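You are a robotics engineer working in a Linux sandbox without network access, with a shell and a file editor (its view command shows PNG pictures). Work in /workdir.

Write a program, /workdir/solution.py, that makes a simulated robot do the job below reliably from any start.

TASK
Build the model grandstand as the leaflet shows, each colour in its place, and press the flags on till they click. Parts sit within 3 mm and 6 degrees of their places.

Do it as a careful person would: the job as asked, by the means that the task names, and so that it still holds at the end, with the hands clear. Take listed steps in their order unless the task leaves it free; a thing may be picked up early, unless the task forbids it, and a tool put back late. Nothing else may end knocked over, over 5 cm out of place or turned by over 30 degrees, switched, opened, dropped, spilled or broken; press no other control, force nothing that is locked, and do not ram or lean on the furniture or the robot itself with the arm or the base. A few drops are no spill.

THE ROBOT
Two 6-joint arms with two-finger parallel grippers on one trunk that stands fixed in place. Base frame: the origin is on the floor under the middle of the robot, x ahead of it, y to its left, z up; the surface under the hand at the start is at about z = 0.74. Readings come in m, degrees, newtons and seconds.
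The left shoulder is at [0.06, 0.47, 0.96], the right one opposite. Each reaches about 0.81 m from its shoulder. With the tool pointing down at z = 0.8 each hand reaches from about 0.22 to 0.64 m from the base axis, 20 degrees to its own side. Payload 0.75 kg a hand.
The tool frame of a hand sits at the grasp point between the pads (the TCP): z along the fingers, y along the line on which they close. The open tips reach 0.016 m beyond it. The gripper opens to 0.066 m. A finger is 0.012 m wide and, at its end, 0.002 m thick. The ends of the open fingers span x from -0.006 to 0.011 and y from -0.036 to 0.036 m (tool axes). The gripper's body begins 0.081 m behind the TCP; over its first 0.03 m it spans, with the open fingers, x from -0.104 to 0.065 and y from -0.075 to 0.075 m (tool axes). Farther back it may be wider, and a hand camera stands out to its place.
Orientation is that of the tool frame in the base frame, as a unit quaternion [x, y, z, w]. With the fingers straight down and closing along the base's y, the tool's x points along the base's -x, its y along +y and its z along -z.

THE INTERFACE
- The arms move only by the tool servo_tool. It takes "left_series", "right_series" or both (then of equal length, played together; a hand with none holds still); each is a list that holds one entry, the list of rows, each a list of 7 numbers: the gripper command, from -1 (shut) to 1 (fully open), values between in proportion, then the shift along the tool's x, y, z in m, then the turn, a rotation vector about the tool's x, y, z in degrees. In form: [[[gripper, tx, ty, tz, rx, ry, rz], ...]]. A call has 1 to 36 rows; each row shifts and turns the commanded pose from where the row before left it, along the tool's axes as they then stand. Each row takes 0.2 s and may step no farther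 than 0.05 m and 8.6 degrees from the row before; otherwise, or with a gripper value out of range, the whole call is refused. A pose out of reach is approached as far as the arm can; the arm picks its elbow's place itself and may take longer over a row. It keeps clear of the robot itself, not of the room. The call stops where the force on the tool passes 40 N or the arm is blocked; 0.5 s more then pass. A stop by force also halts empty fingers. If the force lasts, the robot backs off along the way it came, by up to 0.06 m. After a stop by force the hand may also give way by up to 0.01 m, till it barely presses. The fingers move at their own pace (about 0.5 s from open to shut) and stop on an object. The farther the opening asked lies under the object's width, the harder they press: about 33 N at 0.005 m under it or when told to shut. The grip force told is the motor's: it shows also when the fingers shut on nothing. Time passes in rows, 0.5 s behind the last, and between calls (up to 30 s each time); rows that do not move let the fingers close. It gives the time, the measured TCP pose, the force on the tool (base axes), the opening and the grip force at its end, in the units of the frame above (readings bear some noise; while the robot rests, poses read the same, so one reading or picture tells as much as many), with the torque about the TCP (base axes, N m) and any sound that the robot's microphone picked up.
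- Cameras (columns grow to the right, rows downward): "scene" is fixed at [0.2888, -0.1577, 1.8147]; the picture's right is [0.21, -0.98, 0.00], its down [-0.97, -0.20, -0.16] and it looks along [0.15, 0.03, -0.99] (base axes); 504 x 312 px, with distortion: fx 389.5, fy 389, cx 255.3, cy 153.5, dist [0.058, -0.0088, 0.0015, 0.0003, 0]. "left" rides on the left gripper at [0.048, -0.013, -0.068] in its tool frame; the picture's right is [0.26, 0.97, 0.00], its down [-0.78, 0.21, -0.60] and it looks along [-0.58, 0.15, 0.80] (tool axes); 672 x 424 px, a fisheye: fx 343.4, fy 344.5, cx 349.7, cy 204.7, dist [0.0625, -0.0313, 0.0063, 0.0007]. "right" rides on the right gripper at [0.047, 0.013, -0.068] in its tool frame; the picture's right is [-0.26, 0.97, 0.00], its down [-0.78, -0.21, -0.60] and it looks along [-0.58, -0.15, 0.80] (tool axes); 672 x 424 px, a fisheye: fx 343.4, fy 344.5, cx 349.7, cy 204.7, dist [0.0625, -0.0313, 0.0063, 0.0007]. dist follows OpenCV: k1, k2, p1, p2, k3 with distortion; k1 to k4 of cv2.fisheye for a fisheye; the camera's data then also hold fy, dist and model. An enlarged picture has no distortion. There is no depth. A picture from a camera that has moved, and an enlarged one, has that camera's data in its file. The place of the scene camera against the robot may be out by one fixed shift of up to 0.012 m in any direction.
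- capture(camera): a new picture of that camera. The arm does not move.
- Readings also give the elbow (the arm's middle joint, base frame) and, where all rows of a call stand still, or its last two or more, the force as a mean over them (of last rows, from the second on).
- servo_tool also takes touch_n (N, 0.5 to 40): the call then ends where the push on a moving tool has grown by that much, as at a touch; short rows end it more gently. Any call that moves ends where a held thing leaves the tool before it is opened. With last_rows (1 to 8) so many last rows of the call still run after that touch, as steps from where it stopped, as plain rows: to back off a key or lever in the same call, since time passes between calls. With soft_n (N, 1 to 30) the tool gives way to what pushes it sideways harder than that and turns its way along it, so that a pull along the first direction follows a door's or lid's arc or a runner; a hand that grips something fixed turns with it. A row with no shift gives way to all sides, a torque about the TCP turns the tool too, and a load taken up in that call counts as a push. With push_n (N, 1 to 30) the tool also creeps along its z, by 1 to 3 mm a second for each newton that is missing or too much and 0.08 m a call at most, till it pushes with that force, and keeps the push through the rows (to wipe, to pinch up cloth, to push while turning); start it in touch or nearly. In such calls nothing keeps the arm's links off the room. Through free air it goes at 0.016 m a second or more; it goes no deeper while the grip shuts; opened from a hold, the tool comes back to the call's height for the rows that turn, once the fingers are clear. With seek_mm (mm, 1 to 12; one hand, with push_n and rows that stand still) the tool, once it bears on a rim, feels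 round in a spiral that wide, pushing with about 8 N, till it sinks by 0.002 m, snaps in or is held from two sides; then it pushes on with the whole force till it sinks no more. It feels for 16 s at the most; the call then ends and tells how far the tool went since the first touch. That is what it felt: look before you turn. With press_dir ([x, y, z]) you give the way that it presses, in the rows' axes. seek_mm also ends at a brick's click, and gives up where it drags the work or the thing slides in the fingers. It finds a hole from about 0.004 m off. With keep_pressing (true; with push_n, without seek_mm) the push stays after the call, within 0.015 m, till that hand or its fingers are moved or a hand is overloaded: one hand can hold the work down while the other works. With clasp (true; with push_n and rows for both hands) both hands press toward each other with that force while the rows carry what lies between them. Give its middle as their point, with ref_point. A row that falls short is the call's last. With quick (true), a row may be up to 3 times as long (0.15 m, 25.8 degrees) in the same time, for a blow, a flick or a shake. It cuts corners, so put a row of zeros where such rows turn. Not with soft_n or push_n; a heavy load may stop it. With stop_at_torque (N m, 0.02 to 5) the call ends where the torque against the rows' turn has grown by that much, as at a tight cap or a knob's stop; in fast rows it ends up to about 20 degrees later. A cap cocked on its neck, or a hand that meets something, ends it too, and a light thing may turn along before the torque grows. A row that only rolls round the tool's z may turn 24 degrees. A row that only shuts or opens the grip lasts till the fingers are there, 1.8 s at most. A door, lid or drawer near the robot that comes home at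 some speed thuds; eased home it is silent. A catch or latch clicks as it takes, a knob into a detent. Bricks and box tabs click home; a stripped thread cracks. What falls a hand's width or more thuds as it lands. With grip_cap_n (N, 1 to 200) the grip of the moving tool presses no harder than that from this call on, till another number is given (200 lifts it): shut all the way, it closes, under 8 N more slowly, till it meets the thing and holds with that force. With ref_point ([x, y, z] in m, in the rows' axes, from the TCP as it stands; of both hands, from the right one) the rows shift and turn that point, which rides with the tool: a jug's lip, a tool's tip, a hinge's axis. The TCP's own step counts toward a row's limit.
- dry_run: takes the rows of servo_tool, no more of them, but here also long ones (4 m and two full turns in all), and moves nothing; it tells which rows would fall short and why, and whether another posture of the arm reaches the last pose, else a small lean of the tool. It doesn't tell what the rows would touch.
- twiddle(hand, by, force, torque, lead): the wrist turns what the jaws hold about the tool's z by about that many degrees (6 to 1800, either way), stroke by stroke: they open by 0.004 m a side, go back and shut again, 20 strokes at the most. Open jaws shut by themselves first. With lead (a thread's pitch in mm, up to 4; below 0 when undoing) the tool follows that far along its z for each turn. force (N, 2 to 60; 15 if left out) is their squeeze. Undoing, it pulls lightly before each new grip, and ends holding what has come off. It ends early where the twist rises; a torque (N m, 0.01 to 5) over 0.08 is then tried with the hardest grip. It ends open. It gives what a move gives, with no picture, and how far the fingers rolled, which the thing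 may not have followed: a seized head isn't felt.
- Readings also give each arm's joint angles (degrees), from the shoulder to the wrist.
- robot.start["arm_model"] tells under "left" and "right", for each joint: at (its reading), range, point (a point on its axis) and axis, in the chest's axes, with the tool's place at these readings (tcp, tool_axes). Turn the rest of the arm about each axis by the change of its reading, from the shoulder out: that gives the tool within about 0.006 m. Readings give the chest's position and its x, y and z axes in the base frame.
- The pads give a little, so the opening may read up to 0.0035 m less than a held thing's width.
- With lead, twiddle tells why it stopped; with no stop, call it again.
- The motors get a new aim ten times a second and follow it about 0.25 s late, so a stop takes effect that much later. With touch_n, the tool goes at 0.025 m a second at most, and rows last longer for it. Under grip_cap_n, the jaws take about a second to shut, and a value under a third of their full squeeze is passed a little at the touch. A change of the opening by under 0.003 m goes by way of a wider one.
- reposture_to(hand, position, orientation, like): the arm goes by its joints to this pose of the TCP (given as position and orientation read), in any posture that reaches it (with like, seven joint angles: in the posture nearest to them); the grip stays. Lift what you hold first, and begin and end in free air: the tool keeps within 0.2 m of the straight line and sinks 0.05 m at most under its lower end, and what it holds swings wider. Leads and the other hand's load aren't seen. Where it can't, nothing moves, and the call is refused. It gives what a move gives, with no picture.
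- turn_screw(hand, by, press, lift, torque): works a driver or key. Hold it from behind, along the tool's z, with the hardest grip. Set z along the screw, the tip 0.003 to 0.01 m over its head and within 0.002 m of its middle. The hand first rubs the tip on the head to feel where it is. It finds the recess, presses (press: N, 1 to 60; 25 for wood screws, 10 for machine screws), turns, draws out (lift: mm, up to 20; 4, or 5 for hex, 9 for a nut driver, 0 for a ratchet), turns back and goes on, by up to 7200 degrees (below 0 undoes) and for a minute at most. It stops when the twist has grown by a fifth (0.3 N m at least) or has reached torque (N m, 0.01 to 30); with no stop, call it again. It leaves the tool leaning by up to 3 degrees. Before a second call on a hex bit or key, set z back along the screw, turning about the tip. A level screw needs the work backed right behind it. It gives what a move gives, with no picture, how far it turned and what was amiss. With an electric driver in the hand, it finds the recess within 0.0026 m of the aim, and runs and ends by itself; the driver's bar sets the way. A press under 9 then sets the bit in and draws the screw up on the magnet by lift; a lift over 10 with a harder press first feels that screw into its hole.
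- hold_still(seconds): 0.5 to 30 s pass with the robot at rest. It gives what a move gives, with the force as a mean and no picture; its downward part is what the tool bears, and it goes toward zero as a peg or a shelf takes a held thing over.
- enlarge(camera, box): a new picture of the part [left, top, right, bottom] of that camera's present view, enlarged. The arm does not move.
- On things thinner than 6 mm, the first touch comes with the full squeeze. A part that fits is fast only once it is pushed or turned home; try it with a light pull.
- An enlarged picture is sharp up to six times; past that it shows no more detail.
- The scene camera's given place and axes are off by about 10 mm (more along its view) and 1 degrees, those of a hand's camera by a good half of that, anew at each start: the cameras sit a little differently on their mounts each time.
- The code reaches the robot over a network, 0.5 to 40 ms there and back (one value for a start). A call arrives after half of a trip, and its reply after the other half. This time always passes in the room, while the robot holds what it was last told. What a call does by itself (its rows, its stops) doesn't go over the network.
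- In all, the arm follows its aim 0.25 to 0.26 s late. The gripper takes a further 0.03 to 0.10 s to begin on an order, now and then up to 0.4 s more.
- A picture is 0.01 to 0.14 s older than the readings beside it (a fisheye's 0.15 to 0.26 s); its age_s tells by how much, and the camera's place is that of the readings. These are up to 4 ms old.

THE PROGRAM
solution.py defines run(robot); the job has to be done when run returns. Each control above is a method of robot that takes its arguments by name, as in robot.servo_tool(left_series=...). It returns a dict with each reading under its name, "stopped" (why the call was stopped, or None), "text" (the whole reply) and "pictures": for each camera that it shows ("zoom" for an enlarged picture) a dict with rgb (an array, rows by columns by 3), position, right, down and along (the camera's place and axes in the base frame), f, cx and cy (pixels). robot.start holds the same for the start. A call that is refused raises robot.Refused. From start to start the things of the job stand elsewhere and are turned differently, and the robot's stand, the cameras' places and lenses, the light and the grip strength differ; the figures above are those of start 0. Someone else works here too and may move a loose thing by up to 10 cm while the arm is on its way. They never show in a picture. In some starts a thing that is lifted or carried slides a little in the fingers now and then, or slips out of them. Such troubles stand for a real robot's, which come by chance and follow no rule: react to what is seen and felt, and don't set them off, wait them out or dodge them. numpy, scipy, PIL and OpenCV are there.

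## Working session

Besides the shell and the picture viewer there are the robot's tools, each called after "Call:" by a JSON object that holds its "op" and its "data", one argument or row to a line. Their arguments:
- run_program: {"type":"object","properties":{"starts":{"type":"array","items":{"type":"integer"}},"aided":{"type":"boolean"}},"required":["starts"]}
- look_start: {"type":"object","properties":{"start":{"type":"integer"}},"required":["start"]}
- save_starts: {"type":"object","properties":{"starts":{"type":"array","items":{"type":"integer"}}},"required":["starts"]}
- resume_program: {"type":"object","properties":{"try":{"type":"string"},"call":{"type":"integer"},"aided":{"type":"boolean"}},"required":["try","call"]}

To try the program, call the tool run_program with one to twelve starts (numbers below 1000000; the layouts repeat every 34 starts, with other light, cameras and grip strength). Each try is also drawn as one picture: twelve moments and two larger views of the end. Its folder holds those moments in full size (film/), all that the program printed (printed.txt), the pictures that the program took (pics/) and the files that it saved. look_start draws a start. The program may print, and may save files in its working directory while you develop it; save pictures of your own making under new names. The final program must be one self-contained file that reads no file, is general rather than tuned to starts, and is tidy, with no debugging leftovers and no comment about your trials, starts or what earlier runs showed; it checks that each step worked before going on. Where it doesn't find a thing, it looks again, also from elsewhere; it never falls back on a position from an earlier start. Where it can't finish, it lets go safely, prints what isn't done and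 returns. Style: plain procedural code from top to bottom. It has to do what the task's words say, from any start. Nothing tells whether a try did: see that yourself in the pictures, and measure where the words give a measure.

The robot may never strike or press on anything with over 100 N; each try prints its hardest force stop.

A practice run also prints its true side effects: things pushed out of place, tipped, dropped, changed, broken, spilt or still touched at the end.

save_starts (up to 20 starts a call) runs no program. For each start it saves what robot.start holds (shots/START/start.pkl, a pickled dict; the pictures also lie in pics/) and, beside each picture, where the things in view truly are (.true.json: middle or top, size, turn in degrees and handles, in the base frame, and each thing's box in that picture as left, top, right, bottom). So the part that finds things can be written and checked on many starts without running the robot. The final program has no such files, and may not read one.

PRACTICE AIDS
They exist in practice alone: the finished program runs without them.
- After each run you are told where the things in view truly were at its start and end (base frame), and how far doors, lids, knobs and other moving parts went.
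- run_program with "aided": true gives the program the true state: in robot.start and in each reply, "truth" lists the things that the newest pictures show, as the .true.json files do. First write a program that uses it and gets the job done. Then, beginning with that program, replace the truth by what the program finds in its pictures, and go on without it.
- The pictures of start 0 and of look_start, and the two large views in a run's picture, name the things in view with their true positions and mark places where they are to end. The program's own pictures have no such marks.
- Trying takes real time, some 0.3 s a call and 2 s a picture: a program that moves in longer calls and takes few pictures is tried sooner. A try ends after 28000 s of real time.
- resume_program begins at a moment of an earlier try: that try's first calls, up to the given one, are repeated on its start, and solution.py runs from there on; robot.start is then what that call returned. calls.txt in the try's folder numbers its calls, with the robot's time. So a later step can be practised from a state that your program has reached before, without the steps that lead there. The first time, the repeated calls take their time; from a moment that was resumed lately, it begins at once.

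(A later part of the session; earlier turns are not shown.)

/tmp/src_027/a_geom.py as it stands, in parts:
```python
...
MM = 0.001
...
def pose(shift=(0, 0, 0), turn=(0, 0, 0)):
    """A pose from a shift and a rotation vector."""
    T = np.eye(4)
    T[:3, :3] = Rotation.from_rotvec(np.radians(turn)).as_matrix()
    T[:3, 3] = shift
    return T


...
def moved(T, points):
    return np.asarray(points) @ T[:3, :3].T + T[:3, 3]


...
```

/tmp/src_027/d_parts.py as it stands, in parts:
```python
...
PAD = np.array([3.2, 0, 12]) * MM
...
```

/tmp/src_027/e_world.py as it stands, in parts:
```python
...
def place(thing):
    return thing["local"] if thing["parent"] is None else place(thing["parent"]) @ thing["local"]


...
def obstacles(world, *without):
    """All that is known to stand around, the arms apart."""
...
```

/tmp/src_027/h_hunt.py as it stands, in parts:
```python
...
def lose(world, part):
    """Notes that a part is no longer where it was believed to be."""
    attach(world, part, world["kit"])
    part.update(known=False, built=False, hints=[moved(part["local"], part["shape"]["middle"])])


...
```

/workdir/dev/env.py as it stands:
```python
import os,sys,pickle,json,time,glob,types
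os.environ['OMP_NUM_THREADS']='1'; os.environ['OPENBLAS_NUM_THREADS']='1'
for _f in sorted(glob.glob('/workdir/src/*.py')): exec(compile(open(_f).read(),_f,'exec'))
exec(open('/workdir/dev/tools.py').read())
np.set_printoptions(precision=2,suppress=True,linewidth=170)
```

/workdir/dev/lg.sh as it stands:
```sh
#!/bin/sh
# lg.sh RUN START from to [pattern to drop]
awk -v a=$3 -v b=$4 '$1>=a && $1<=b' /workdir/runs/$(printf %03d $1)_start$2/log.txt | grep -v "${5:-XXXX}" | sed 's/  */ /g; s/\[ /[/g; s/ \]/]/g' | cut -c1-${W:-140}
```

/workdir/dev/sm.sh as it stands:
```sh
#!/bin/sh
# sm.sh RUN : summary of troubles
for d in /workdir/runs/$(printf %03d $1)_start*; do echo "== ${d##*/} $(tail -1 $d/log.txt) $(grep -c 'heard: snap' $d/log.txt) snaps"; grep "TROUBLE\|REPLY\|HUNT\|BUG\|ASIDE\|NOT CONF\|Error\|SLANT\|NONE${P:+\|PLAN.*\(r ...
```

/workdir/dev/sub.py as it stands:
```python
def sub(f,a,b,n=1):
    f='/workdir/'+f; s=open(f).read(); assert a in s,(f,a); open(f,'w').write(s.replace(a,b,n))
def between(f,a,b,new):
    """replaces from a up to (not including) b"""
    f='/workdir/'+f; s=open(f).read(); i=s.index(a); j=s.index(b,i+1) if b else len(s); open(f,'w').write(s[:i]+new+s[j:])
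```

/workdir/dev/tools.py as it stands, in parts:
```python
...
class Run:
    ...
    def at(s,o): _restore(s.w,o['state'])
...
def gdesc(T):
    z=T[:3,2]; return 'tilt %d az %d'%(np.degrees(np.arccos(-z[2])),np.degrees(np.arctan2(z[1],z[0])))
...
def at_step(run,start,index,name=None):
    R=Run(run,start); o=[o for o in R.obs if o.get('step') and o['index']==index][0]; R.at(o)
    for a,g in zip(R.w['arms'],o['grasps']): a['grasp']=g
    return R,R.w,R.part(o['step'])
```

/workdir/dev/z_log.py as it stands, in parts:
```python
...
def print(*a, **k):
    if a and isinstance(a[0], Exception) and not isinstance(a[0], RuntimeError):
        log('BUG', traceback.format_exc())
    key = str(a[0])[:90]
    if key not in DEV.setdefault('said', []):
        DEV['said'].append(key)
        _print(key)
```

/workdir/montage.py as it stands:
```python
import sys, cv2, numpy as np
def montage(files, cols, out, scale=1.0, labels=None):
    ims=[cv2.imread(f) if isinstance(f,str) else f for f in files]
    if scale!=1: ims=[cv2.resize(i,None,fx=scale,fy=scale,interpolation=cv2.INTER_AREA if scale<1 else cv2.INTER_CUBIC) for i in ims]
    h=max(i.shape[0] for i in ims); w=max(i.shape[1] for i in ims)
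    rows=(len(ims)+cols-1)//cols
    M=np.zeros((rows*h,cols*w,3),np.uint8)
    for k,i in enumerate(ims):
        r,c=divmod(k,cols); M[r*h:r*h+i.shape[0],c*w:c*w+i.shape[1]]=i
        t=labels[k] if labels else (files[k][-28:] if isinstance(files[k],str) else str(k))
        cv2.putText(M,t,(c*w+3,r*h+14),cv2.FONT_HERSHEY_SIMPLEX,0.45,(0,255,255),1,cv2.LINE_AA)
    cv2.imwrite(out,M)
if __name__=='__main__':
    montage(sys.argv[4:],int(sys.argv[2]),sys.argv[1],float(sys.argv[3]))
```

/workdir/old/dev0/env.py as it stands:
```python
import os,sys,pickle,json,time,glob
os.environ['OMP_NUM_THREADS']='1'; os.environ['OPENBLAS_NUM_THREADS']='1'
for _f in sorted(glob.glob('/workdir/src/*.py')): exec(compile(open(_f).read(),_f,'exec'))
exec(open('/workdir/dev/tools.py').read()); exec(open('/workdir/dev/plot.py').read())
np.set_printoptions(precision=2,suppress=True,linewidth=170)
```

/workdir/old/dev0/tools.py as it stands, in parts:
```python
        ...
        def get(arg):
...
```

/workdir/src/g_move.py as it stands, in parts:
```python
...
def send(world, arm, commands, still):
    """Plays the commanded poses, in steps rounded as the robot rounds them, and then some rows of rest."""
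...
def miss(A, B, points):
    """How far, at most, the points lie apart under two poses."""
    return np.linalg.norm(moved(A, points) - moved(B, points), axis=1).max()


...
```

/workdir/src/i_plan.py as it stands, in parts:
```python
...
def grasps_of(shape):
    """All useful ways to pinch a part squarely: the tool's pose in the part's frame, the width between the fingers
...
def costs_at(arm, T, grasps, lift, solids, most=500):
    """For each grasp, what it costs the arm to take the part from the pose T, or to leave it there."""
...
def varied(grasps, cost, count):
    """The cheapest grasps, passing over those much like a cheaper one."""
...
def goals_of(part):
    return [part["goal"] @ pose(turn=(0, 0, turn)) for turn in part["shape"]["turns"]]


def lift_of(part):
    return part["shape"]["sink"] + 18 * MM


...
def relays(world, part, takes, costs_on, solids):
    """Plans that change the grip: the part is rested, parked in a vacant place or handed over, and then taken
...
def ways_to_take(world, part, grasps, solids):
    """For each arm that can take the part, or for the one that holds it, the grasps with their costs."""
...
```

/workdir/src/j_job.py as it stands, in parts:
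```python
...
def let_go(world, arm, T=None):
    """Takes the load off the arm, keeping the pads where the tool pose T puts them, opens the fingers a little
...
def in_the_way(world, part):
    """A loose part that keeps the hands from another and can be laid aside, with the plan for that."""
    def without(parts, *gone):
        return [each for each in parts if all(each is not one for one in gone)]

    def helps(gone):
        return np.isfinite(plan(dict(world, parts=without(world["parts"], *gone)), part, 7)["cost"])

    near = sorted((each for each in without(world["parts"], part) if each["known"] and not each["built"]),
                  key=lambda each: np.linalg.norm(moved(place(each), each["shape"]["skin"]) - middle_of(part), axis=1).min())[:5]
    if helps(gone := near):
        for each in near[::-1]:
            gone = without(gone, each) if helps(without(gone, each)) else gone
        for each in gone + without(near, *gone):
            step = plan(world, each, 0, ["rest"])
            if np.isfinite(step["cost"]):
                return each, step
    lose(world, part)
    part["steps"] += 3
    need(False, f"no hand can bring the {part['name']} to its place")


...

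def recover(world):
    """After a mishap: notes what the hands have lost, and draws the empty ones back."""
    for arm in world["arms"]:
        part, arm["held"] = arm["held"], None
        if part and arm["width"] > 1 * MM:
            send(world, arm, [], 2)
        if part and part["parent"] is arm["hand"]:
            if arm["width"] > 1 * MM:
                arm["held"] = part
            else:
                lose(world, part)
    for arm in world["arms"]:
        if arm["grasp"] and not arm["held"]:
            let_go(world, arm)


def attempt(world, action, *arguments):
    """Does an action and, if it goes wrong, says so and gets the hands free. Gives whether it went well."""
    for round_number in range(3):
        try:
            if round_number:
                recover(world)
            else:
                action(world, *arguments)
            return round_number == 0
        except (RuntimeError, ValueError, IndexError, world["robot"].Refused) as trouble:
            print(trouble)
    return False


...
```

```bash
cd /workdir && cat > /tmp/e2.py <<'EOF'
exec(open('/workdir/dev/sub.py').read())
sub('src/j_job.py','''        for each in gone + without(near, *gone):
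''','''        for each in gone + [each for each in without(near, *gone) if each["shape"]["stands"]]:
''')
between('src/j_job.py','def recover(world):','def attempt(','''def recover(world):
    """After a mishap: notes what the hands have lost, lets go of what hasn't come out of the place where it lay,
    and draws the empty hands back."""
    for arm in world["arms"]:
        part, arm["held"] = arm["held"], None
        if part and arm["width"] > 1 * MM:
            send(world, arm, [], 2)
        if part and part["parent"] is arm["hand"]:
            if arm["width"] > 1 * MM:
                arm["held"] = part
            else:
                lose(world, part)
    for arm in world["arms"]:
        part = arm["held"]
        stuck = part and miss(place(world["kit"]) @ part["lay"], place(part), part["shape"]["corners"]) < part["shape"]["sink"] + 3 * MM
        if arm["grasp"] and (stuck or not part):
            let_go(world, arm)


''')
EOF
python /tmp/e2.py; grep -n '"lay"\|lay=' src/*.py; N=30 W=150 dev/sm.sh 27 2>/dev/null | head -150
```

```text
src/e_world.py:103:                               known=bool(stand), built=False, clicked=False, hints=[], steps=0, lay=np.eye(4), tried=np.eye(4), failed=[]))
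src/h_hunt.py:136:    suspects = [part["local"], part["lay"], inv(place(kit)) @ place(part["support"]) @ part["goal"]]
src/j_job.py:85:    part["tried"], part["lay"] = G, part["lay"] if other["held"] else inv(place(world["kit"])) @ place(part)
src/j_job.py:277:    for key in ("local", "parent", "slot", "known", "hints", "lay", "tried", "failed"):
src/j_job.py:361:        stuck = part and miss(place(world["kit"]) @ part["lay"], place(part), part["shape"]["corners"]) < part["shape"]["sink"] + 3 * MM
== 027_start34  900 1435.1 cpu 171 mem 355 2 snaps
 219 338.1 TROUBLE the white row is no longer where it was
 227 354.6 HUNT white row True [-141.39 217.85 -17.21 -0.03 0.09 -0.85]
 277 445.2 NOT CONFIRMED white row
 277 445.2 TROUBLE the white row doesn't sit right
 285 465.9 HUNT white row True [-5.44 -1.92 37.62 -0.06 -7.59 0.03]
== 027_start35  764 1277.9 cpu 165 mem 729 2 snaps
 430 665.2 TROUBLE the back left post is no longer where it was
 438 680.9 HUNT back left post True [44.74 -345.09 -17.11 0.02 0.03 89.92]
 490 769.5 TROUBLE the back left post doesn't go in
 643 1029.8 PLAN left flag left 19.0 pad [0.18 -5.71 5.32] w 17.1 tilt 37 az -146 hand [425. 86. 917. 90. 56. -146.] SLANT
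 696 1129.8 PLAN right flag left 15.6 pad [-0.32 -5.99 6.5] w 13.3 tilt 6 az -111 rest [260. 115. 754. -1. 134. -119.] SLANT
 701 1150.8 TROUBLE the right flag is no longer where it was
 715 1179.5 HUNT right flag False 
== 027_start37  409  740.9 cpu 130 mem 1132 0 snaps
 121 190.7 REPLY right stopped in row 9 (right hand): the held thing left the tool; the commanded pose is now the measured one stopped in row 9 (right
 121 190.7 TROUBLE the right arm was stopped: stopped in row 9 (right hand): the held thing left the tool; the commanded pose is now the measured one
 133 215.0 HUNT right frame True [108.01 -206.31 -7.2 -89.97 -0.31 -0.05]
 133 215.0 TROUBLE no hand can bring the right frame to its place
 140 243.7 HUNT right frame True [107.83 -206.14 -6.84 -90.17 -0.12 -0.01]
 140 243.7 TROUBLE no hand can bring the right frame to its place
 401 689.5 HUNT right frame True [107.91 -206.09 -7.24 -89.9 -0.12 0.06]
 408 720.6 HUNT right frame True [107.87 -206.22 -7.06 -89.96 -0.08 0.]
== 027_start38  860 1452.2 cpu 182 mem 414 2 snaps
 190 291.0 PLAN white row left 13.4 pad [0.61 -14.4 6.63] w 27.4 tilt 4 az 14 rest [306. 30. 746. 0. 0. -30.] SLANT
 202 319.1 PLAN white row left 6.5 pad [-0.05 -14.42 7.46] w 27.4 tilt 5 az 11 rest [306. 30. 746. 0. 0. -30.] SLANT
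 300 524.4 TROUBLE the yellow figure is no longer where it was
 308 537.3 HUNT yellow figure True [-201.87 -344.75 -18.22 124.87 8.61 -121.83]
== 027_start40 1058 1823.8 cpu 297 mem 726 2 snaps
 470 765.4 TROUBLE the wall doesn't go in
 707 1117.4 TROUBLE the fingers don't get to the back right post
 711 1127.2 TROUBLE the back right post is no longer where it was
 719 1142.0 HUNT back right post True [44.89 -396.81 -17.69 0.02 -0. 1.21]
 846 1363.4 PLAN left flag right 14.2 pad [1.98 0.08 8.51] w 14.8 tilt 29 az 87 rest [370. -385. 747. -0. -0. 0.] SLANT
 860 1390.3 PLAN left flag right 5.9 pad [3.28 0.04 8.7] w 14.8 tilt 29 az 86 rest [370. -385. 747. -0. -0. 0.] SLANT
 915 1493.9 HUNT right flag False 
 927 1528.3 HUNT right flag False 
 999 1703.2 HUNT right flag True [194.22 -457.83 -24. -0.08 0.1 -163.81]
== 027_start41  854 1360.8 cpu 157 mem 356 2 snaps
 770 1189.8 TROUBLE the left flag has shifted in the fingers
== 027_start42  914 1416.8 cpu 175 mem 356 2 snaps
 353 527.8 TROUBLE the orange figure is no longer where it was
 362 549.6 HUNT orange figure True [30.44 -484.9 -24.01 0.38 -0.5 96.19]
== 027_start45  852 1432.1 cpu 229 mem 418 2 snaps
 283 427.6 PLAN yellow figure NONE
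 283 427.6 PLAN yellow figure right 15.4 pad [0.2 -2.53 18.78] w 11.4 tilt 18 az 81 park [497. -90. 823. 0. -0. 1.] SLANT
 283 427.6 PLAN yellow figure right 15.4 pad [0.2 -2.53 18.78] w 11.4 tilt 18 az 81 park [497. -90. 823. 0. -0. 1.] SLANT
 283 427.6 PLAN yellow figure right 27.8 pad [1.03 -3. 16.36] w 15.6 tilt 1 az -170 rest [302. -116. 754. -30. 110. -110.] SLANT
 283 427.6 PLAN yellow figure NONE
 304 504.4 PLAN yellow figure right 27.8 pad [1.03 -3. 16.36] w 15.6 tilt 1 az -170 rest [302. -116. 754. -30. 110. -110.] SLANT
 320 533.4 PLAN yellow figure right 18.7 pad [0.58 -2.72 21.06] w 15.6 tilt 1 az 170 rest [302. -116. 754. -30. 110. -110.] SLANT
== 027_start47 1351 2565.8 cpu 614 mem 842 0 snaps
 401 668.4 HUNT orange figure True [142.59 -322.98 -16.76 -49.17 93.94 -94.69]
 401 668.4 PLAN orange figure NONE
 401 668.4 PLAN orange figure NONE
 423 744.8 PLAN front right post NONE
 442 811.9 PLAN front right post right 15.8 pad [0.21 0.04 104.01] w 12.2 tilt 75 az -77 rest [419. -183. 751. 70. -69. -69.] SLANT
 452 856.4 REPLY right stopped in row 6 (right hand): the force on the tool passed its limit at 40 N (the readings are from after the stop); the comma
 452 856.4 TROUBLE the right arm was stopped: stopped in row 6 (right hand): the force on the tool passed its limit at 40 N (the readings are from aft
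 453 857.4 ASIDE
 454 859.4 REPLY right stopped in row 5 (right hand): the force on the tool passed its limit at 40 N (the readings are from after the stop); the comma
 454 859.4 TROUBLE the right arm was stopped: stopped in row 5 (right hand): the force on the tool passed its limit at 40 N (the readings are from aft
 455 860.3 ASIDE
 456 862.2 REPLY right stopped in row 4 (right hand): the force on the tool passed its limit at 40 N (the readings are from after the stop); the comma
 458 865.0 REPLY right stopped in row 4 (right hand): the force on the tool passed its limit at 40 N (the readings are from after the stop); the comma
 460 868.0 REPLY right stopped in row 5 (right hand): the force on the tool passed its limit at 40 N (the readings are from after the stop); the comma
 462 871.2 REPLY right stopped in row 6 (right hand): the force on the tool passed its limit at 40 N (the readings are from after the stop); the comma
 482 902.2 REPLY right stopped in row 8 (right hand): the force on the tool passed its limit at 40 N (the readings are from after the stop); the comma
 484 905.7 REPLY right stopped in row 7 (right hand): the force on the tool passed its limit at 40 N (the readings are from after the stop); the comma
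 485 906.6 REPLY right None heard: thud | stops so far: 17, the hardest at 40 N
 486 909.7 REPLY right stopped in row 7 (right hand): the force on the tool passed its limit at 40 N (the readings are from after the stop); the comma
 496 941.4 TROUBLE the yellow board is no longer where it was
 504 956.4 HUNT yellow board True [-81.82 -354.44 -17.92 -0.15 -0.25 0.06]
 561 1060.4 TROUBLE the green board is no longer where it was
 569 1076.0 HUNT green board True [-81.94 -221.36 -18.48 -0.14 -0.11 0.28]
 749 1368.3 HUNT front right post True [-101.44 -13.4 -13.21 83.72 -36.49 -29.23]
 771 1405.0 TROUBLE the fingers don't get to the front right post
 838 1523.3 TROUBLE the orange figure is no longer where it was
 846 1541.8 HUNT orange figure True [162.77 -313.11 -16.88 -50.19 92.62 -93.09]
 846 1541.8 PLAN orange figure right 29.5 pad [0.98 -4.29 16.6] w 12.6 tilt 23 az 56 rest [354. -63. 754. -0. 127. -127.] SLANT
 870 1585.3 TROUBLE the fingers don't get to the orange figure
 872 1588.7 PLAN orange figure right 29.9 pad [0.98 -4.29 16.6] w 12.6 tilt 24 az 55 rest [366. -358. 754. -88. -24. 24.] SLANT
== 027_start49  819 1350.4 cpu 170 mem 415 2 snaps
 343 526.6 PLAN orange figure NONE
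 343 526.6 PLAN orange figure NONE
 343 526.6 PLAN wall NONE
 364 586.4 PLAN orange figure right 15.6 pad [-0.1 -0.95 20.33] w 17.0 tilt 28 az -131 rest [308. -135. 746. -0. 0. -180.] SLANT
 380 618.4 PLAN orange figure right 1.0 pad [1.45 -0.27 21.2] w 17.0 tilt 28 az -131 build SLANT
 542 873.4 TROUBLE the front left post is no longer where it was
 550 889.5 HUNT front left post True [100.09 -345.12 -17.46 0.11 -0.05 -0.21]
```

```bash
cd /workdir && W=170 dev/lg.sh 27 47 340 402 'fit\|drive\|fingers' | head -60; W=200 dev/lg.sh 27 37 100 135 'xxx' | head -70
```

```text
 345 572.4 off yellow figure [0.78 -0.13 12.29 0.28 -0. -0.19]
 348 575.5 off yellow figure [-0.12 0.05 2.09 0.01 -0.17 0.27]
 351 577.6 off yellow figure [1.19 1.68 0.03 0.26 -0.14 -0.13]
 356 582.3 off yellow figure [0.1 0.58 -0.12 -0.05 -1.09 0.31]
 356 582.3 STEP green figure
 356 582.3 PLAN green figure right 2.8 pad [0.5 0. 16.6] w 15.0 tilt 29 az 17 build 
 370 611.7 PLAN green figure right 1.2 pad [0.68 0.08 16.98] w 15.0 tilt 30 az 17 build 
 378 625.5 off green figure [0.48 1.19 12.75 0.21 0.05 0.09]
 381 628.7 off green figure [-0.2 0.39 3.62 0.38 0.04 -0.32]
 384 630.7 off green figure [0.42 0.43 0.09 0.44 -0.33 0.11]
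 389 636.6 off green figure [0.06 0.07 0.06 0.19 -1.07 -0.05]
 389 636.6 STEP orange figure
 391 649.4 hunting orange figure [674.11 -399.18 749.11]
 401 668.4 HUNT orange figure True [142.59 -322.98 -16.76 -49.17 93.94 -94.69]
 401 668.4 PLAN orange figure NONE
 401 668.4 PLAN orange figure right 11.9 pad [0.5 -4.5 16.6] w 10.0 tilt 15 az -36 rest [369. -301. 754. -88. -24. 24.] 
 401 668.4 PLAN orange figure right 11.9 pad [0.5 -4.5 16.6] w 10.0 tilt 15 az -36 rest [369. -301. 754. -88. -24. 24.] 
 401 668.4 PLAN orange figure right 11.9 pad [0.5 -4.5 16.6] w 10.0 tilt 15 az -36 rest [369. -301. 754. -88. -24. 24.] 
 401 668.4 PLAN orange figure right 11.9 pad [0.5 -4.5 16.6] w 10.0 tilt 15 az -36 rest [369. -301. 754. -88. -24. 24.] 
 401 668.4 PLAN orange figure NONE
 401 668.4 PLAN orange figure NONE
 401 668.4 PLAN front left post right 11.9 pad [0. 0. 104.] w 10.0 tilt 44 az 90 rest [355. 202. 751. -0. 127. -127.] 
 100 163.0 drive r 5 CONTACT miss [0.02 0.29 1.77] 0.34 F [1. 2.4 3.2] w 5.3
 102 163.0 fit 101 R base plate score 0.97 n 240 strain 3.6 d [0.3 1.3 1.06 0.16 -0.09 -0.04] sd [0.29 0.09 0.21 0.1 0.14 0.1]
 102 163.0 fit 101 R kit score 0.70 n 71 strain 0.2 d [-0.07 0.06 0.04 0.03 -0.03 0.03] sd [0.34 0.2 0.21 0.08 0.13 0.11]
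 102 163.0 fit 102 L base plate score 0.90 n 497 strain 1.9 d [-0.03 0.1 0. -0.01 0.06 0.08] sd [0.03 0.18 0.11 0.03 0.05 0.03]
 102 163.0 fit 102 L kit score 0.72 n 433 strain 0.3 d [0.01 0.06 0.03 -0.01 -0. 0.02] sd [0.12 0.19 0.11 0.03 0.04 0.03]
 102 163.0 fit 101 R middle frame score 0.68 n 244 strain 1.9 d [-0.44 0.34 0.71 0.28 0.33 0.06] sd [0.39 0.17 0.21 0.2 0.54 0.21]
 102 163.0 fit 102 L middle frame score 0.76 n 259 strain 6.0 d [0.8 0.25 0.16 -0.02 -0.43 0.12] sd [0.08 0.19 0.09 0.18 0.1 0.14]
 102 163.0 off middle frame [0.29 -0.4 8.91 0.19 -0.14 -0.1]
 103 165.6 drive r 6 CONTACT miss [0.29 0.23 1.74] 0.21 F [-8. -8.6 3.2] w 5.3
 105 165.6 fit 104 R base plate score 0.97 n 190 strain 0.3 d [0.06 -0.21 -0.19 0.09 0.01 0.02] sd [0.15 0.17 0.11 0.08 0.16 0.1]
 105 165.6 fit 104 R kit score 0.74 n 39 strain 0.1 d [0.01 -0.01 0. -0.01 -0.02 -0.] sd [0.27 0.28 0.12 0.07 0.13 0.1]
 105 165.6 fit 105 L base plate score 0.89 n 500 strain 0.9 d [0.13 -0. 0.05 0.01 -0.03 -0.04] sd [0.03 0.17 0.1 0.03 0.05 0.02]
 105 165.6 fit 105 L kit score 0.70 n 278 strain 1.0 d [-0.01 0.03 0.03 -0.02 -0.04 -0.01] sd [0.12 0.18 0.1 0.03 0.04 0.03]
 105 165.6 fit 104 R middle frame score 0.68 n 232 strain 0.3 d [-0.19 -0.32 0.15 -0.37 0.12 0.1] sd [0.37 0.33 0.19 0.39 0.51 0.25]
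 105 165.6 fit 105 L middle frame score 0.71 n 247 strain 0.3 d [0.15 0.08 -0.02 0.02 -0.07 0.03] sd [0.1 0.24 0.1 0.26 0.12 0.16]
 105 165.6 off middle frame [0.31 0.15 0.01 -0.46 -0.07 -0.03]
 106 167.1 drive r 1 CONTACT miss [0. -0. 0.] 0.00 F [5.7 6.1 -1.2] w 5.3
 107 168.1 fingers r 26.0 -> 26.4
 108 170.6 drive r 8 free miss [-1.24 -0.34 -1.71] 0.52 F [10.4 10.5 -4.6] w 26.4
 110 170.6 fit 109 R base plate score 0.90 n 289 strain 0.1 d [-0.14 0.01 0.03 -0.05 0.08 -0.01] sd [0.15 0.1 0.1 0.09 0.16 0.08]
 110 170.6 fit 109 R kit score 0.85 n 61 strain 0.6 d [-0.03 -0.03 -0. 0.01 -0.1 0.02] sd [0.2 0.18 0.11 0.05 0.09 0.07]
 110 170.6 fit 110 L kit score 0.72 n 500 strain 0.6 d [-0.13 0.12 0.06 -0. -0.02 0.] sd [0.14 0.23 0.15 0.03 0.05 0.03]
 110 170.6 fit 110 L base plate score 0.92 n 493 strain 0.4 d [0.05 -0. -0.06 0.01 -0. -0.01] sd [0.03 0.17 0.1 0.03 0.04 0.02]
 110 170.6 fit 109 R middle frame score 0.79 n 333 strain 0.2 d [0.23 0.08 0.12 0.48 -0.29 0.09] sd [0.32 0.13 0.19 0.16 0.37 0.09]
 110 170.6 fit 110 L middle frame score 0.74 n 403 strain 0.9 d [-0.22 0.03 -0.08 0.02 0.28 -0.01] sd [0.1 0.19 0.09 0.16 0.11 0.1]
 110 170.6 off middle frame [0.33 0.25 0.07 0.04 -0.07 0.05]
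 110 170.6 STEP right frame
 110 170.6 PLAN right frame right 2.3 pad [21. 0. 50.] w 6.0 tilt 0 az -15 build 
 111 176.0 drive l 17 free miss [-0.28 1.13 2.8] 0.35 F [4.8 -1.9 0.7] w 66.0
 111 176.0 fingers r 26.0 -> 26.4
 112 180.1 drive r 16 free miss [-1.32 -0.02 1.53] 0.35 F [10.8 2.4 -1.8] w 26.4
 113 180.1 fit 113 R kit score 0.73 n 500 strain 0.6 d [1.38 0.51 1.53 0.1 -0.02 -0.11] sd [0.45 0.2 0.91 0.14 0.27 0.07]
 113 180.1 fit 113 R base plate score 0.00 n 0 strain 0.0 d [0. 0. 0. 0. 0. 0.] sd [0.47 0.25 0.91 0.14 0.27 0.08]
 113 180.1 fit 113 R right frame score 0.61 n 245 strain 0.2 d [0.02 0.01 -0.1 0.13 -0.29 0.19] sd [0.31 0.18 0.33 0.19 0.34 0.18]
 114 181.6 drive r 2 free miss [-0.27 -1.07 1.38] 0.20 F [0.5 -0.5 3.2] w 26.4
 115 183.8 drive r 6 free miss [-0.25 1.13 0.32] 0.26 F [0.5 0.1 2.6] w 26.4
 116 183.8 fit 116 R kit score 0.76 n 322 strain 0.8 d [0.6 0.16 0.92 0.14 -0.14 -0.03] sd [0.43 0.16 0.83 0.15 0.2 0.07]
 116 183.8 fit 116 R base plate score 0.00 n 0 strain 0.0 d [0. 0. 0. 0. 0. 0.] sd [0.44 0.21 0.83 0.15 0.2 0.08]
 116 183.8 fit 116 R right frame score 0.72 n 299 strain 0.9 d [-0.06 -0.05 -0.17 -0.17 0.08 -0.02] sd [0.17 0.1 0.13 0.12 0.23 0.08]
 117 185.1 drive r 1 free miss [0.44 0.12 -0.28] 0.50 F [8.7 1.9 -1.5] w 26.4
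 118 186.0 fingers r 0.0 -> 5.0
 119 188.1 drive r 6 CONTACT miss [-0.2 0.45 -1.64] 0.26 F [3.1 0.1 -6.6] w 5.0
 120 188.1 fit 120 R kit score 0.77 n 500 strain 0.2 d [0.35 0.22 0.14 -0. -0.06 -0.01] sd [0.33 0.13 0.59 0.1 0.19 0.05]
 120 188.1 fit 120 R base plate score 0.00 n 0 strain 0.0 d [-0. 0. 0. 0. 0. 0.] sd [0.35 0.19 0.6 0.1 0.19 0.07]
 120 188.1 fit 120 R right frame score 0.76 n 228 strain 0.1 d [0.27 -0.09 -0.29 -0.05 -0.2 0.13] sd [0.31 0.07 0.25 0.1 0.43 0.13]
 120 188.1 PLAN right frame right 0.2 pad [21.39 -0.01 50.94] w 6.0 tilt 0 az -4 build 
 121 190.7 REPLY right stopped in row 9 (right hand): the held thing left the tool; the commanded pose is now the measured one stopped in row 9 (right hand): the held thing left the tool; the commande
 121 190.7 TROUBLE the right arm was stopped: stopped in row 9 (right hand): the held thing left the tool; the commanded pose is now the measured one
 122 191.8 drive r 1 CONTACT miss [-0.6 1.1 0.31] 0.47 F [0.9 -0.1 -3.4] w 0.0
 123 192.8 fingers r 26.0 -> 26.0
 124 194.9 drive r 6 free miss [1.52 1.41 6.06] 0.90 F [2.4 1.3 -4.5] w 26.0
 124 194.9 STEP right frame
 125 198.7 drive r 14 free miss [0.52 1.5 2.17] 1.15 F [6.2 2.9 2.1] w 26.0
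 125 198.7 hunting right frame [504.63 -208.73 843.8]
 126 203.2 drive r 17 free miss [0.19 1.04 -0.99] 0.71 F [0.9 -0.6 3.9] w 26.0
 127 204.1 fingers r 66.0 -> 66.0
 128 204.1 fit 128 R kit score 0.69 n 500 strain 0.4 d [0.93 -0.92 -0.79 -0.15 -0.11 -0.25] sd [0.43 0.18 0.73 0.15 0.2 0.08]
 128 204.1 fit 128 R base plate score 0.82 n 476 strain 0.2 d [0.13 0.11 -0.03 -0.02 0.03 -0.03] sd [0.18 0.16 0.4 0.11 0.14 0.06]
 129 204.1 fit 129 R base plate score 0.79 n 500 strain 13.4 d [0.36 -0.07 0.55 0.11 0.01 -0.03] sd [0.11 0.12 0.21 0.07 0.11 0.05]
 129 204.1 fit 129 R kit score 0.69 n 500 strain 4.0 d [-0. -0.13 0.07 -0.04 -0.02 0.03] sd [0.13 0.08 0.2 0.05 0.09 0.03]
 131 215.0 drive r 44 free miss [-1.4 1.93 6.16] 1.28 F [-3.1 -10.1 0.1] w 66.0
 131 215.0 fingers r 66.0 -> 66.0
 132 215.0 fit 132 R base plate score 0.86 n 500 strain 1.1 d [0.48 -1.41 -0.98 -0.37 -0.21 -0.11] sd [0.16 0.18 0.24 0.18 0.22 0.11]
 132 215.0 fit 132 R kit score 0.72 n 500 strain 0.0 d [0.01 -0.02 0. 0.01 -0.01 -0.01] sd [0.18 0.16 0.21 0.06 0.13 0.05]
 133 215.0 fit 133 R base plate score 0.92 n 500 strain 4.8 d [-0.25 -0.13 0.05 0.05 -0.08 0.02] sd [0.1 0.09 0.17 0.06 0.11 0.05]
 133 215.0 fit 133 R kit score 0.74 n 500 strain 1.0 d [-0.02 0. 0.03 -0.02 0.01 -0.03] sd [0.13 0.12 0.16 0.04 0.08 0.03]
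 133 215.0 HUNT right frame True [108.01 -206.31 -7.2 -89.97 -0.31 -0.05]
 133 215.0 PLAN right frame right inf pad [-29. -3.5 17.5] w 35.0 tilt 15 az 0 build 
 133 215.0 PLAN right frame right inf pad [-29. -3.5 17.5] w 35.0 tilt 45 az 0 build 
 133 215.0 TROUBLE no hand can bring the right frame to its place
```

View /workdir/runs/027_start37/film.png

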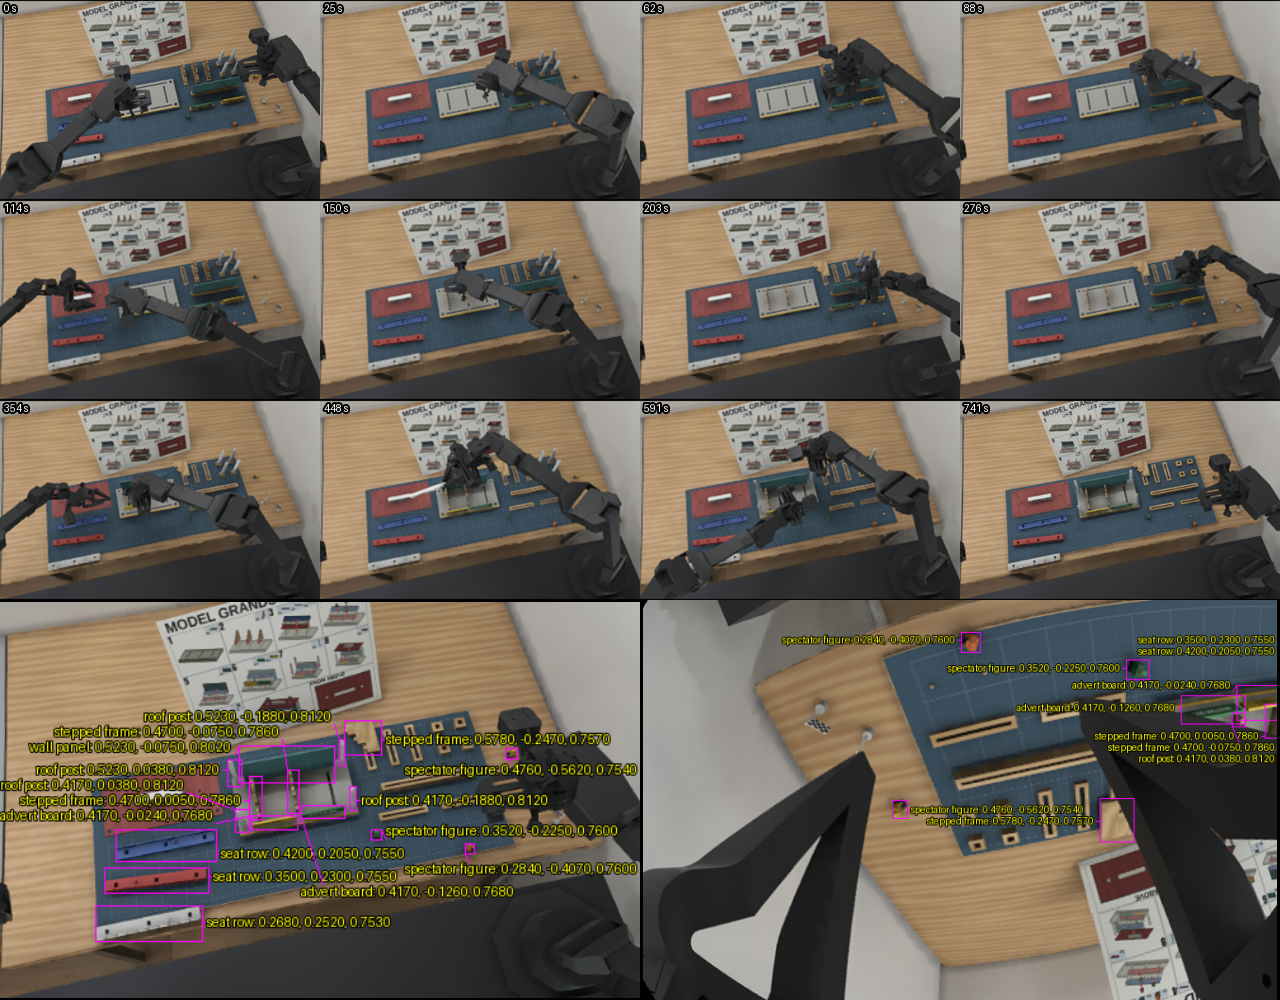

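```bash
cd /workdir && sed -n 1,200p dev/tools.py | head -150
```

```text
sys.path.insert(0,'/workdir')
from montage import montage
def loadpic(run,idx,start=None):
    d=glob.glob('/workdir/runs/%03d_start%s'%(run,'*' if start is None else start))[0]
    f=glob.glob(d+'/pics/%03d_*.json'%idx)[0]
    c=json.load(open(f)); c={k:(np.array(v) if isinstance(v,list) else v) for k,v in c.items()}
    c['rgb']=cv2.imread(f[:-4]+'png')[:,:,::-1].copy(); return c
def save(img,out='/tmp/m.png'): cv2.imwrite(out,np.ascontiguousarray(img[:,:,::-1]))
def tile(ims,cols,out='/tmp/m.png',scale=1.0,labels=None): montage([np.ascontiguousarray(i[:,:,::-1]) for i in ims],cols,out,scale,labels)
def draw(img,view,model,T,col=(255,0,255),sc=1,most=1500):
    ids,c,_=visible_edges(view,model,T,most)
    if len(ids):
        for u,v in outline(view,model,T,ids,c)['uv']: cv2.circle(img,(int(((u+.5)*sc-.5)*16),int(((v+.5)*sc-.5)*16)),10,col,-1,cv2.LINE_AA,4)
    return img
def big(pic,sc=1,gam=1):
    im=cv2.resize(pic['rgb'],None,fx=sc,fy=sc,interpolation=cv2.INTER_CUBIC)
    return im if gam==1 else (255*(im/255.)**gam).astype(np.uint8)
def rundata(run,start='*'):
    d=glob.glob('/workdir/runs/%03d_start%s'%(run,start))[0]; out=list(pickle.load(open(d+'/data.pkl','rb')))
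    if out[0] is None:
        out[0]=[]; f=open(d+'/obs.pkl','rb')
        try:
            while True: out[0].append(pickle.load(f))
        except EOFError: pass
    return out
def tw(T): return twist_of(T)*np.r_[[1000]*3,[57.3]*3]
def truth(s):
    out={}
    for f in glob.glob('/workdir/shots/%d/pics/*.true.json'%s):
        for t in json.load(open(f))['things']: out[(t['name'],tuple(t['centre']))]=t
    return list(out.values())
def true_kit(s):
    fr=max([t['centre'] for t in truth(s) if 'frame' in t['name']],key=lambda c:c[1]); return pose([fr[0]-0.075,fr[1]+0.18,0.7637])
def fake_world(s):
    return make_world(types.SimpleNamespace(start=pickle.load(open('/workdir/shots/%d/start.pkl'%s,'rb'))))
def _restore(world, st):
    if len(st[0])==len(world['things'])-1:
        sh=lambda i: i if i is None or i<7 else i+1
        L=[dict(s,**{k:sh(s[k]) for k in ('parent','held') if k in s}) for s in st[0]]
        for s in L[7:]:
            if s.get('built') and s['parent']==6: s['parent']=7
        L.insert(7,dict(local=np.eye(4),parent=6)); C=st[1]
        if C is not None:
            C=np.insert(np.insert(C.astype(float),[56]*6,0,0),[56]*6,0,1); C[56:62,56:62]=CREEP
        st=L,C
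    for t, s in zip(world['things'], st[0]):
        t.update(s)
        for k in ('parent', 'held'):
            if k in s: t[k] = None if s[k] is None else world['things'][s[k]]
    if st[1] is not None: world['cov'] = block_diag(st[1].astype(float),np.zeros((len(world['cov'])-len(st[1]),)*2))
class Run:
    def __init__(s,run,start):
        s.run,s.start=run,start; s.obs,s.moves,s.final,st=rundata(run,start)
        s.w=make_world(types.SimpleNamespace(start=st)); s.taken={o['index']:o for o in s.obs if o.get('thing') is None and 'pin' not in o}
        _restore(s.w,s.final)
        files=sorted(int(os.path.basename(f).split('_')[0]) for f in glob.glob('/workdir/runs/%03d_start%s/pics/*.png'%(run,start)))
        files=[f for f in files if f>0]; s.file=dict(zip(sorted(s.taken)[::-1],files[::-1]))
    def part(s,name): return next(t for t in s.w['things'] if t.get('name')==name)
    def pic(s,i,restore=True):
        o=s.taken[i]
        if restore: _restore(s.w,o['state'])
        return dict(loadpic(s.run,s.file[i],s.start),camera=s.w['arms'][o['arm']]['camera'],index=i)
    def at(s,o): _restore(s.w,o['state'])
def truth_world(s):
    w=fake_world(s); K=true_kit(s); w['kit'].update(local=K,known=True); P=w['parts']
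    for a in w['arms']: a['joints']=joints_for(a,home(a))[0]; locate(a)
    T=truth(s); 
    def setp(p,t):
        z=t['centre'][2]-K[2,3]; R=pose(turn=(0,0,t['yaw']+90))
        if t.get('tilt',0)>60: R=R@pose(turn=(0,90,0))
        p.update(known=True,local=pose(np.array(t['centre'])-K[:3,3])@R@pose(-p['shape']['middle']))
        low=moved(p['local'],p['shape']['corners'])[:,2].min(); p['local'][2,3]+=ground(w,p['local'][:3,3])-low
    tr=[]
    for f in glob.glob('/workdir/shots/%d/pics/*.true.json'%s):
        l=json.load(open(f))['things']
        if len([t for t in l if 'row' in t['name']])>len([t for t in tr if 'row' in t['name']]) : tr=l
    for p,t in zip(P[3:6],[t for t in tr if 'row' in t['name']]): setp(p,t)
    for p,t in zip(P[6:9],[t for t in T if 'figure' in t['name']]): setp(p,t)
    r=[t for t in T if 'grandstand roof' in t['name']]
    if r: setp(P[16],r[0])
    else: P[16].update(known=True,local=pose((0.058,0.28,MAT*MM)))
    if glob.glob('/workdir/runs/015_start%d'%s):
        R=Run(15,s)
        for k in (17,18):
            if R.w['parts'][k]['known']: P[k].update(known=True,local=R.w['parts'][k]['local'])
    w['leaflet']['local']=pose((0,{15:-0.05,16:0.06,1:-0.08}.get(s,0),0))@w['leaflet']['local']
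    return w
def gdesc(T):
    z=T[:3,2]; return 'tilt %d az %d'%(np.degrees(np.arccos(-z[2])),np.degrees(np.arctan2(z[1],z[0])))
def pdesc(w,p,pl):
    g=pl['grasp']; s='%s %.1f pad %s %s'%(pl['arm']['name'][0].upper(),pl['cost'],np.round(moved(g['G'],PAD)*1000).astype(int).tolist(),gdesc(place(p)@g['G']))
    if pl['kind']=='build': return s+' > '+gdesc(pl['spot']@g['G'])
    return s+' '+pl['kind']+' '+pl['taker']['name'][0]+' '+str(np.round(tw(pl['spot'])).astype(int).tolist())
def at_step(run,start,index,name=None):
    R=Run(run,start); o=[o for o in R.obs if o.get('step') and o['index']==index][0]; R.at(o)
    for a,g in zip(R.w['arms'],o['grasps']): a['grasp']=g
    return R,R.w,R.part(o['step'])
```

```bash
cd /workdir && cat src/f_room.py
```

```text
# ---------------------------------------------------------------- room to move

FAR = 0.04
SIGHT = about(0, 19.0)


def hand_clouds(Ts, width):
    """Points on the gripper at many poses, piece by piece, each with the room that it needs."""
    shift = Ts[:, None, :3, 1] * np.reshape(width, (-1, 1, 1)) / 2
    return [(swept(Ts, points) + side * shift, pad) for points, side, pad in gripper_skin()]


def arm_clouds(arm, Ts, width, load=None):
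    """The same with the forearm, and with the part that the hand carries."""
    _, elbow, wrist, _ = forward(arm, joints_for(arm, Ts)[0])
    clouds = hand_clouds(Ts, width) + [(np.linspace(elbow, wrist, 7, axis=1), 0.05)]
    return clouds + ([(swept(Ts @ load["local"], load["shape"]["skin"]), 0.0)] if load else [])


def clearance(clouds, solids):
    """For each pose, the least distance between its points and the solids."""
    least = np.full(len(clouds[0][0]), FAR)
    low, high = np.array([s["corners"].min(0) for s in solids]), np.array([s["corners"].max(0) for s in solids])
    for cloud, pad in clouds:
        gaps = np.maximum(low - cloud.max(1)[:, None], cloud.min(1)[:, None] - high).max(-1) - pad
        for k in np.flatnonzero((gaps < least[:, None]).any(0)):
            near = (gaps[:, k] < least) & (least > -5 * MM)
            least[near] = np.minimum(least[near], -depth_in(solids[k], cloud[near]).max(1) - pad)
    return least


def surroundings(world, arm, *without):
    """The obstacles and the other arm."""
    other = other_arm(world, arm)
    return obstacles(world, *without) + arm_solids(world, other, place(other["hand"]))


def aimed(position, yaw=0.0, tilt=0.0):
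    """The tool pointing down, tilted away from the robot and then turned."""
    return poses(about(2, yaw) @ about(1, 180.0 - tilt), position)


def home(arm):
    return aimed((0.27, np.copysign(0.40, arm["shoulder"][1]), 1.03))


def way_through(arm, stops):
    """Tool poses in small steps of the joints through the stops, and the length of each step."""
    q = joints_for(arm, np.array(stops))[0]
    steps = [q[:1]] + [np.linspace(a, b, int(np.abs(b - a).max() / 1.5) + 3)[1:] for a, b in zip(q, q[1:])]
    Ts = forward(arm, np.concatenate(steps))[0]
    reach = 0.07 + (2 * arm["held"]["shape"]["radius"] if arm["held"] else 0)
    shifts = np.linalg.norm(np.diff(Ts[:, :3, 3], axis=0), axis=1)
    turns = Rotation.from_matrix(np.swapaxes(Ts[:-1, :3, :3], 1, 2) @ Ts[1:, :3, :3]).magnitude()
    return Ts, np.maximum(shifts + reach * turns, 0.26 * turns)


def quickest(arm, ways, solids):
    """The quickest free one of the ways, at a speed that suits the room along it, as one pose for each row."""
    best, least = None, np.inf
    for Ts, lengths in sorted((way_through(arm, stops) for stops in ways), key=lambda way: way[1].sum()):
        if lengths.sum() / 0.03 > 0.8 * least:
            break
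        room = clearance(arm_clouds(arm, Ts, arm["width"], arm["held"]), solids)
        travelled = np.r_[0, np.cumsum(lengths)]
        wanted = np.minimum(room[0] + 0.15 * travelled, room[-1] + 0.15 * (travelled[-1] - travelled)) - 2 * MM
        rows = np.r_[0, np.cumsum(lengths / np.clip(0.8 * np.minimum(room[1:], room[:-1]), 0.005, 0.03))]
        cost = rows[-1] + 15 * max(0, (np.minimum(wanted, 0.015) - room).max() / MM)
        if (room > np.minimum(wanted, 0.007)).all() and cost < least:
            least, count = cost, int(rows[-1]) + 1
            at = np.interp(np.r_[1:count, count - 0.3, count] / count * rows[-1], rows, np.arange(len(rows)))
            q = joints_for(arm, Ts)[0]
            best = forward(arm, np.transpose([np.interp(at, np.arange(len(q)), joint) for joint in q.T]))[0]
    return best


def route(world, arm, goal, detours=0):
    """A free way to a tool pose, or None. Where the plain ways are blocked, so many random detours are tried."""
    start, solids = place(arm["hand"]), surroundings(world, arm, arm["held"])

    def lifted(T, height, inward):
        return pose(height * (UP + inward * unit((arm["shoulder"] - T[:3, 3]) * (1, 1, 0)))) @ T

    def reachable(options):
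        return [stops for stops in options if all(joints_for(arm, T)[1] > -2 for T in stops)]

    def detour():
        a, b = joints_for(arm, np.array([start, goal]))[0]
        T = forward(arm, a + RANDOM.uniform(size=6) * (b - a) + RANDOM.normal(size=6) * (10, 8, 8, 15, 15, 20))[0]
        return [lifted(T, RANDOM.uniform(0.03, 0.2), RANDOM.uniform(-0.3, 0.7))]

    firsts, lasts = (reachable([[]] + [[lifted(T, *lift)] for lift in ((0.04, 0), (0.09, 0), (0.09, 0.6), (0.17, 0.4))]
                               + [[T @ pose((0, 0, -0.05)), lifted(T @ pose((0, 0, -0.05)), 0.06, 0.3)]]) for T in (start, goal))
    way = quickest(arm, [[start, *first, *middle, *last[::-1], goal]
                         for first in firsts for middle in ([], [home(arm)]) for last in lasts], solids)
    if way is None and detours:
        way = quickest(arm, [[start, *firsts[RANDOM.integers(len(firsts))], *middle, *lasts[RANDOM.integers(len(lasts))][::-1], goal]
                             for middle in reachable([detour() for _ in range(detours)])], solids)
    return way


def viewpoints(world, arm, points, distance, slopes, solids, across=()):
    """Tool poses from which the arm's camera sees the points past its open fingers, with their costs, best first.
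    Slopes are the heights of view to choose from, the best one first; `across` holds lines of sight to differ from."""
    middle, whole, mount = points.mean(0), world["robot"].start["pictures"][arm["name"]], arm["camera"]["local"]
    far, slope, bearing, roll = np.meshgrid(distance * np.array([1, 1.25, 1.6, 2.1]), slopes, np.arange(0, 360, 15.0),
                                            np.arange(0, 360, 20.0), indexing="ij")
    R = about(2, bearing) @ about(1, 90.0 + slope) @ about(2, roll)
    cameras = poses(R @ SIGHT.T, middle - far[..., None] * R[..., 2]).reshape(-1, 4, 4)
    Ts = cameras @ inv(mount)
    q, room = joints_for(arm, Ts)
    cost = (2 * np.log(far / distance) + ((slope - slopes[0]) / 40) ** 2).ravel()
    cost += np.exp(-room / 5) + np.abs(q - arm["joints"]).max(1) / 250
    ids = np.flatnonzero(room > 2)
    eyes, which = np.unique(cameras[ids, :3, 3].round(6), axis=0, return_inverse=True)
    free = np.array([~shaded(solids, eye, points + 3 * MM * unit(eye - points)) for eye in eyes]).reshape(-1, len(points))[which]
    P = (points - cameras[ids, None, :3, 3]) @ cameras[ids, :3, :3]
    free &= in_picture(whole, to_pixels(whole, P), 10)
    free &= ~shaded(gripper_solids(inv(mount), OPEN, 2 * MM)[:8], np.zeros(3), P.reshape(-1, 3)).reshape(free.shape)
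    cost[ids] -= 3 * np.log(free.mean(1) + 0.02)
    sights = unit(middle - cameras[ids, :3, 3])
    for sight in across:
        cost[ids] += 2 * (sights @ sight) ** 6 + 0.5 * (sights @ sight) ** 2
    ids = ids[np.argsort(cost[ids])[:400]]
    room = clearance(arm_clouds(arm, Ts[ids], OPEN), solids)
    cost[ids] += 40 * (FAR - room)
    ids = ids[room > 0.02]
    ids = ids[np.argsort(cost[ids])]
    return Ts[ids], cost[ids]
```

```bash
cd /workdir && cat > /tmp/t1.py <<'EOF'
exec(open('/workdir/dev/env.py').read())
R,w,p=at_step(27,37,140) if False else (None,None,None)
R=Run(27,37)
print([(o['index'],o['step']) for o in R.obs if o.get('step')])
w=R.w; p=w['parts'][2]
o=[o for o in R.obs if o.get('step') and o['index']>=140][0]; R.at(o)
for a in w['arms']: a['grasp']=None
p['local']=pose(np.array([108.01,-206.31,-7.2])*MM,(-89.97,-0.31,-0.05)); p['known']=True
solids=obstacles(w,p); gr=grasps_of(p['shape'])
print(len(gr['G']), np.unique(gr['width'].round(4),return_counts=True))
takes=ways_to_take(w,p,gr,solids)
for arm,own in takes:
    print(arm['name'],len(own['G']),own['cost'].min())
    for i in varied(own,own['cost'],12): print('   %.1f'%own['cost'][i],moved(own['G'][i],PAD)*1000,own['width'][i]*1000,gdesc(place(p)@own['G'][i]))
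goals=[place(p['support'])@g for g in goals_of(p)]
placing = gr["cost"] + [np.min([costs_at(arm, goal, gr, lift_of(p), solids, 400) for goal in goals], 0) for arm in w["arms"]]
print(np.isfinite(placing).sum(1),placing.min(1))
t=time.time()
for r in relays(w,p,takes,placing,solids): print(r['kind'],r['cost'])
print(time.time()-t)
EOF
python /tmp/t1.py
```

```text
[(44, 'left frame'), (77, 'middle frame'), (110, 'right frame'), (124, 'right frame'), (133, 'right frame'), (140, 'wall'), (178, 'yellow board'), (210, 'green board'), (239, 'back left post'), (280, 'front left post'), (318, 'back right post'), (359, 'front right post'), (392, 'right frame'), (401, 'right frame')]
6852 (array([0.01, 0.03, 0.04, 0.05]), array([5244,   90,  714,  804]))
right 145 4.6767495221471105
   4.7 [ 0. -2. 26.] 52.00000000000001 tilt 15 az 0
   4.9 [ 0. -2. 26.] 52.00000000000001 tilt 0 az 2
   5.0 [ 0. -2. 26.] 52.00000000000001 tilt 0 az 2
   6.5 [-26.    0.   17.5] 35.0 tilt 15 az 0
   6.6 [-26.    0.   17.5] 35.0 tilt 0 az 2
   7.8 [-26.   -2.   17.5] 35.0 tilt 14 az -179
   8.6 [-26.   -3.5  17.5] 35.0 tilt 14 az -179
   12.2 [-29.   -2.   17.5] 35.0 tilt 0 az 2
[  0 588] [ inf 0.27]
rest inf
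park inf
hand inf
rest inf
park inf
0.18358564376831055
```

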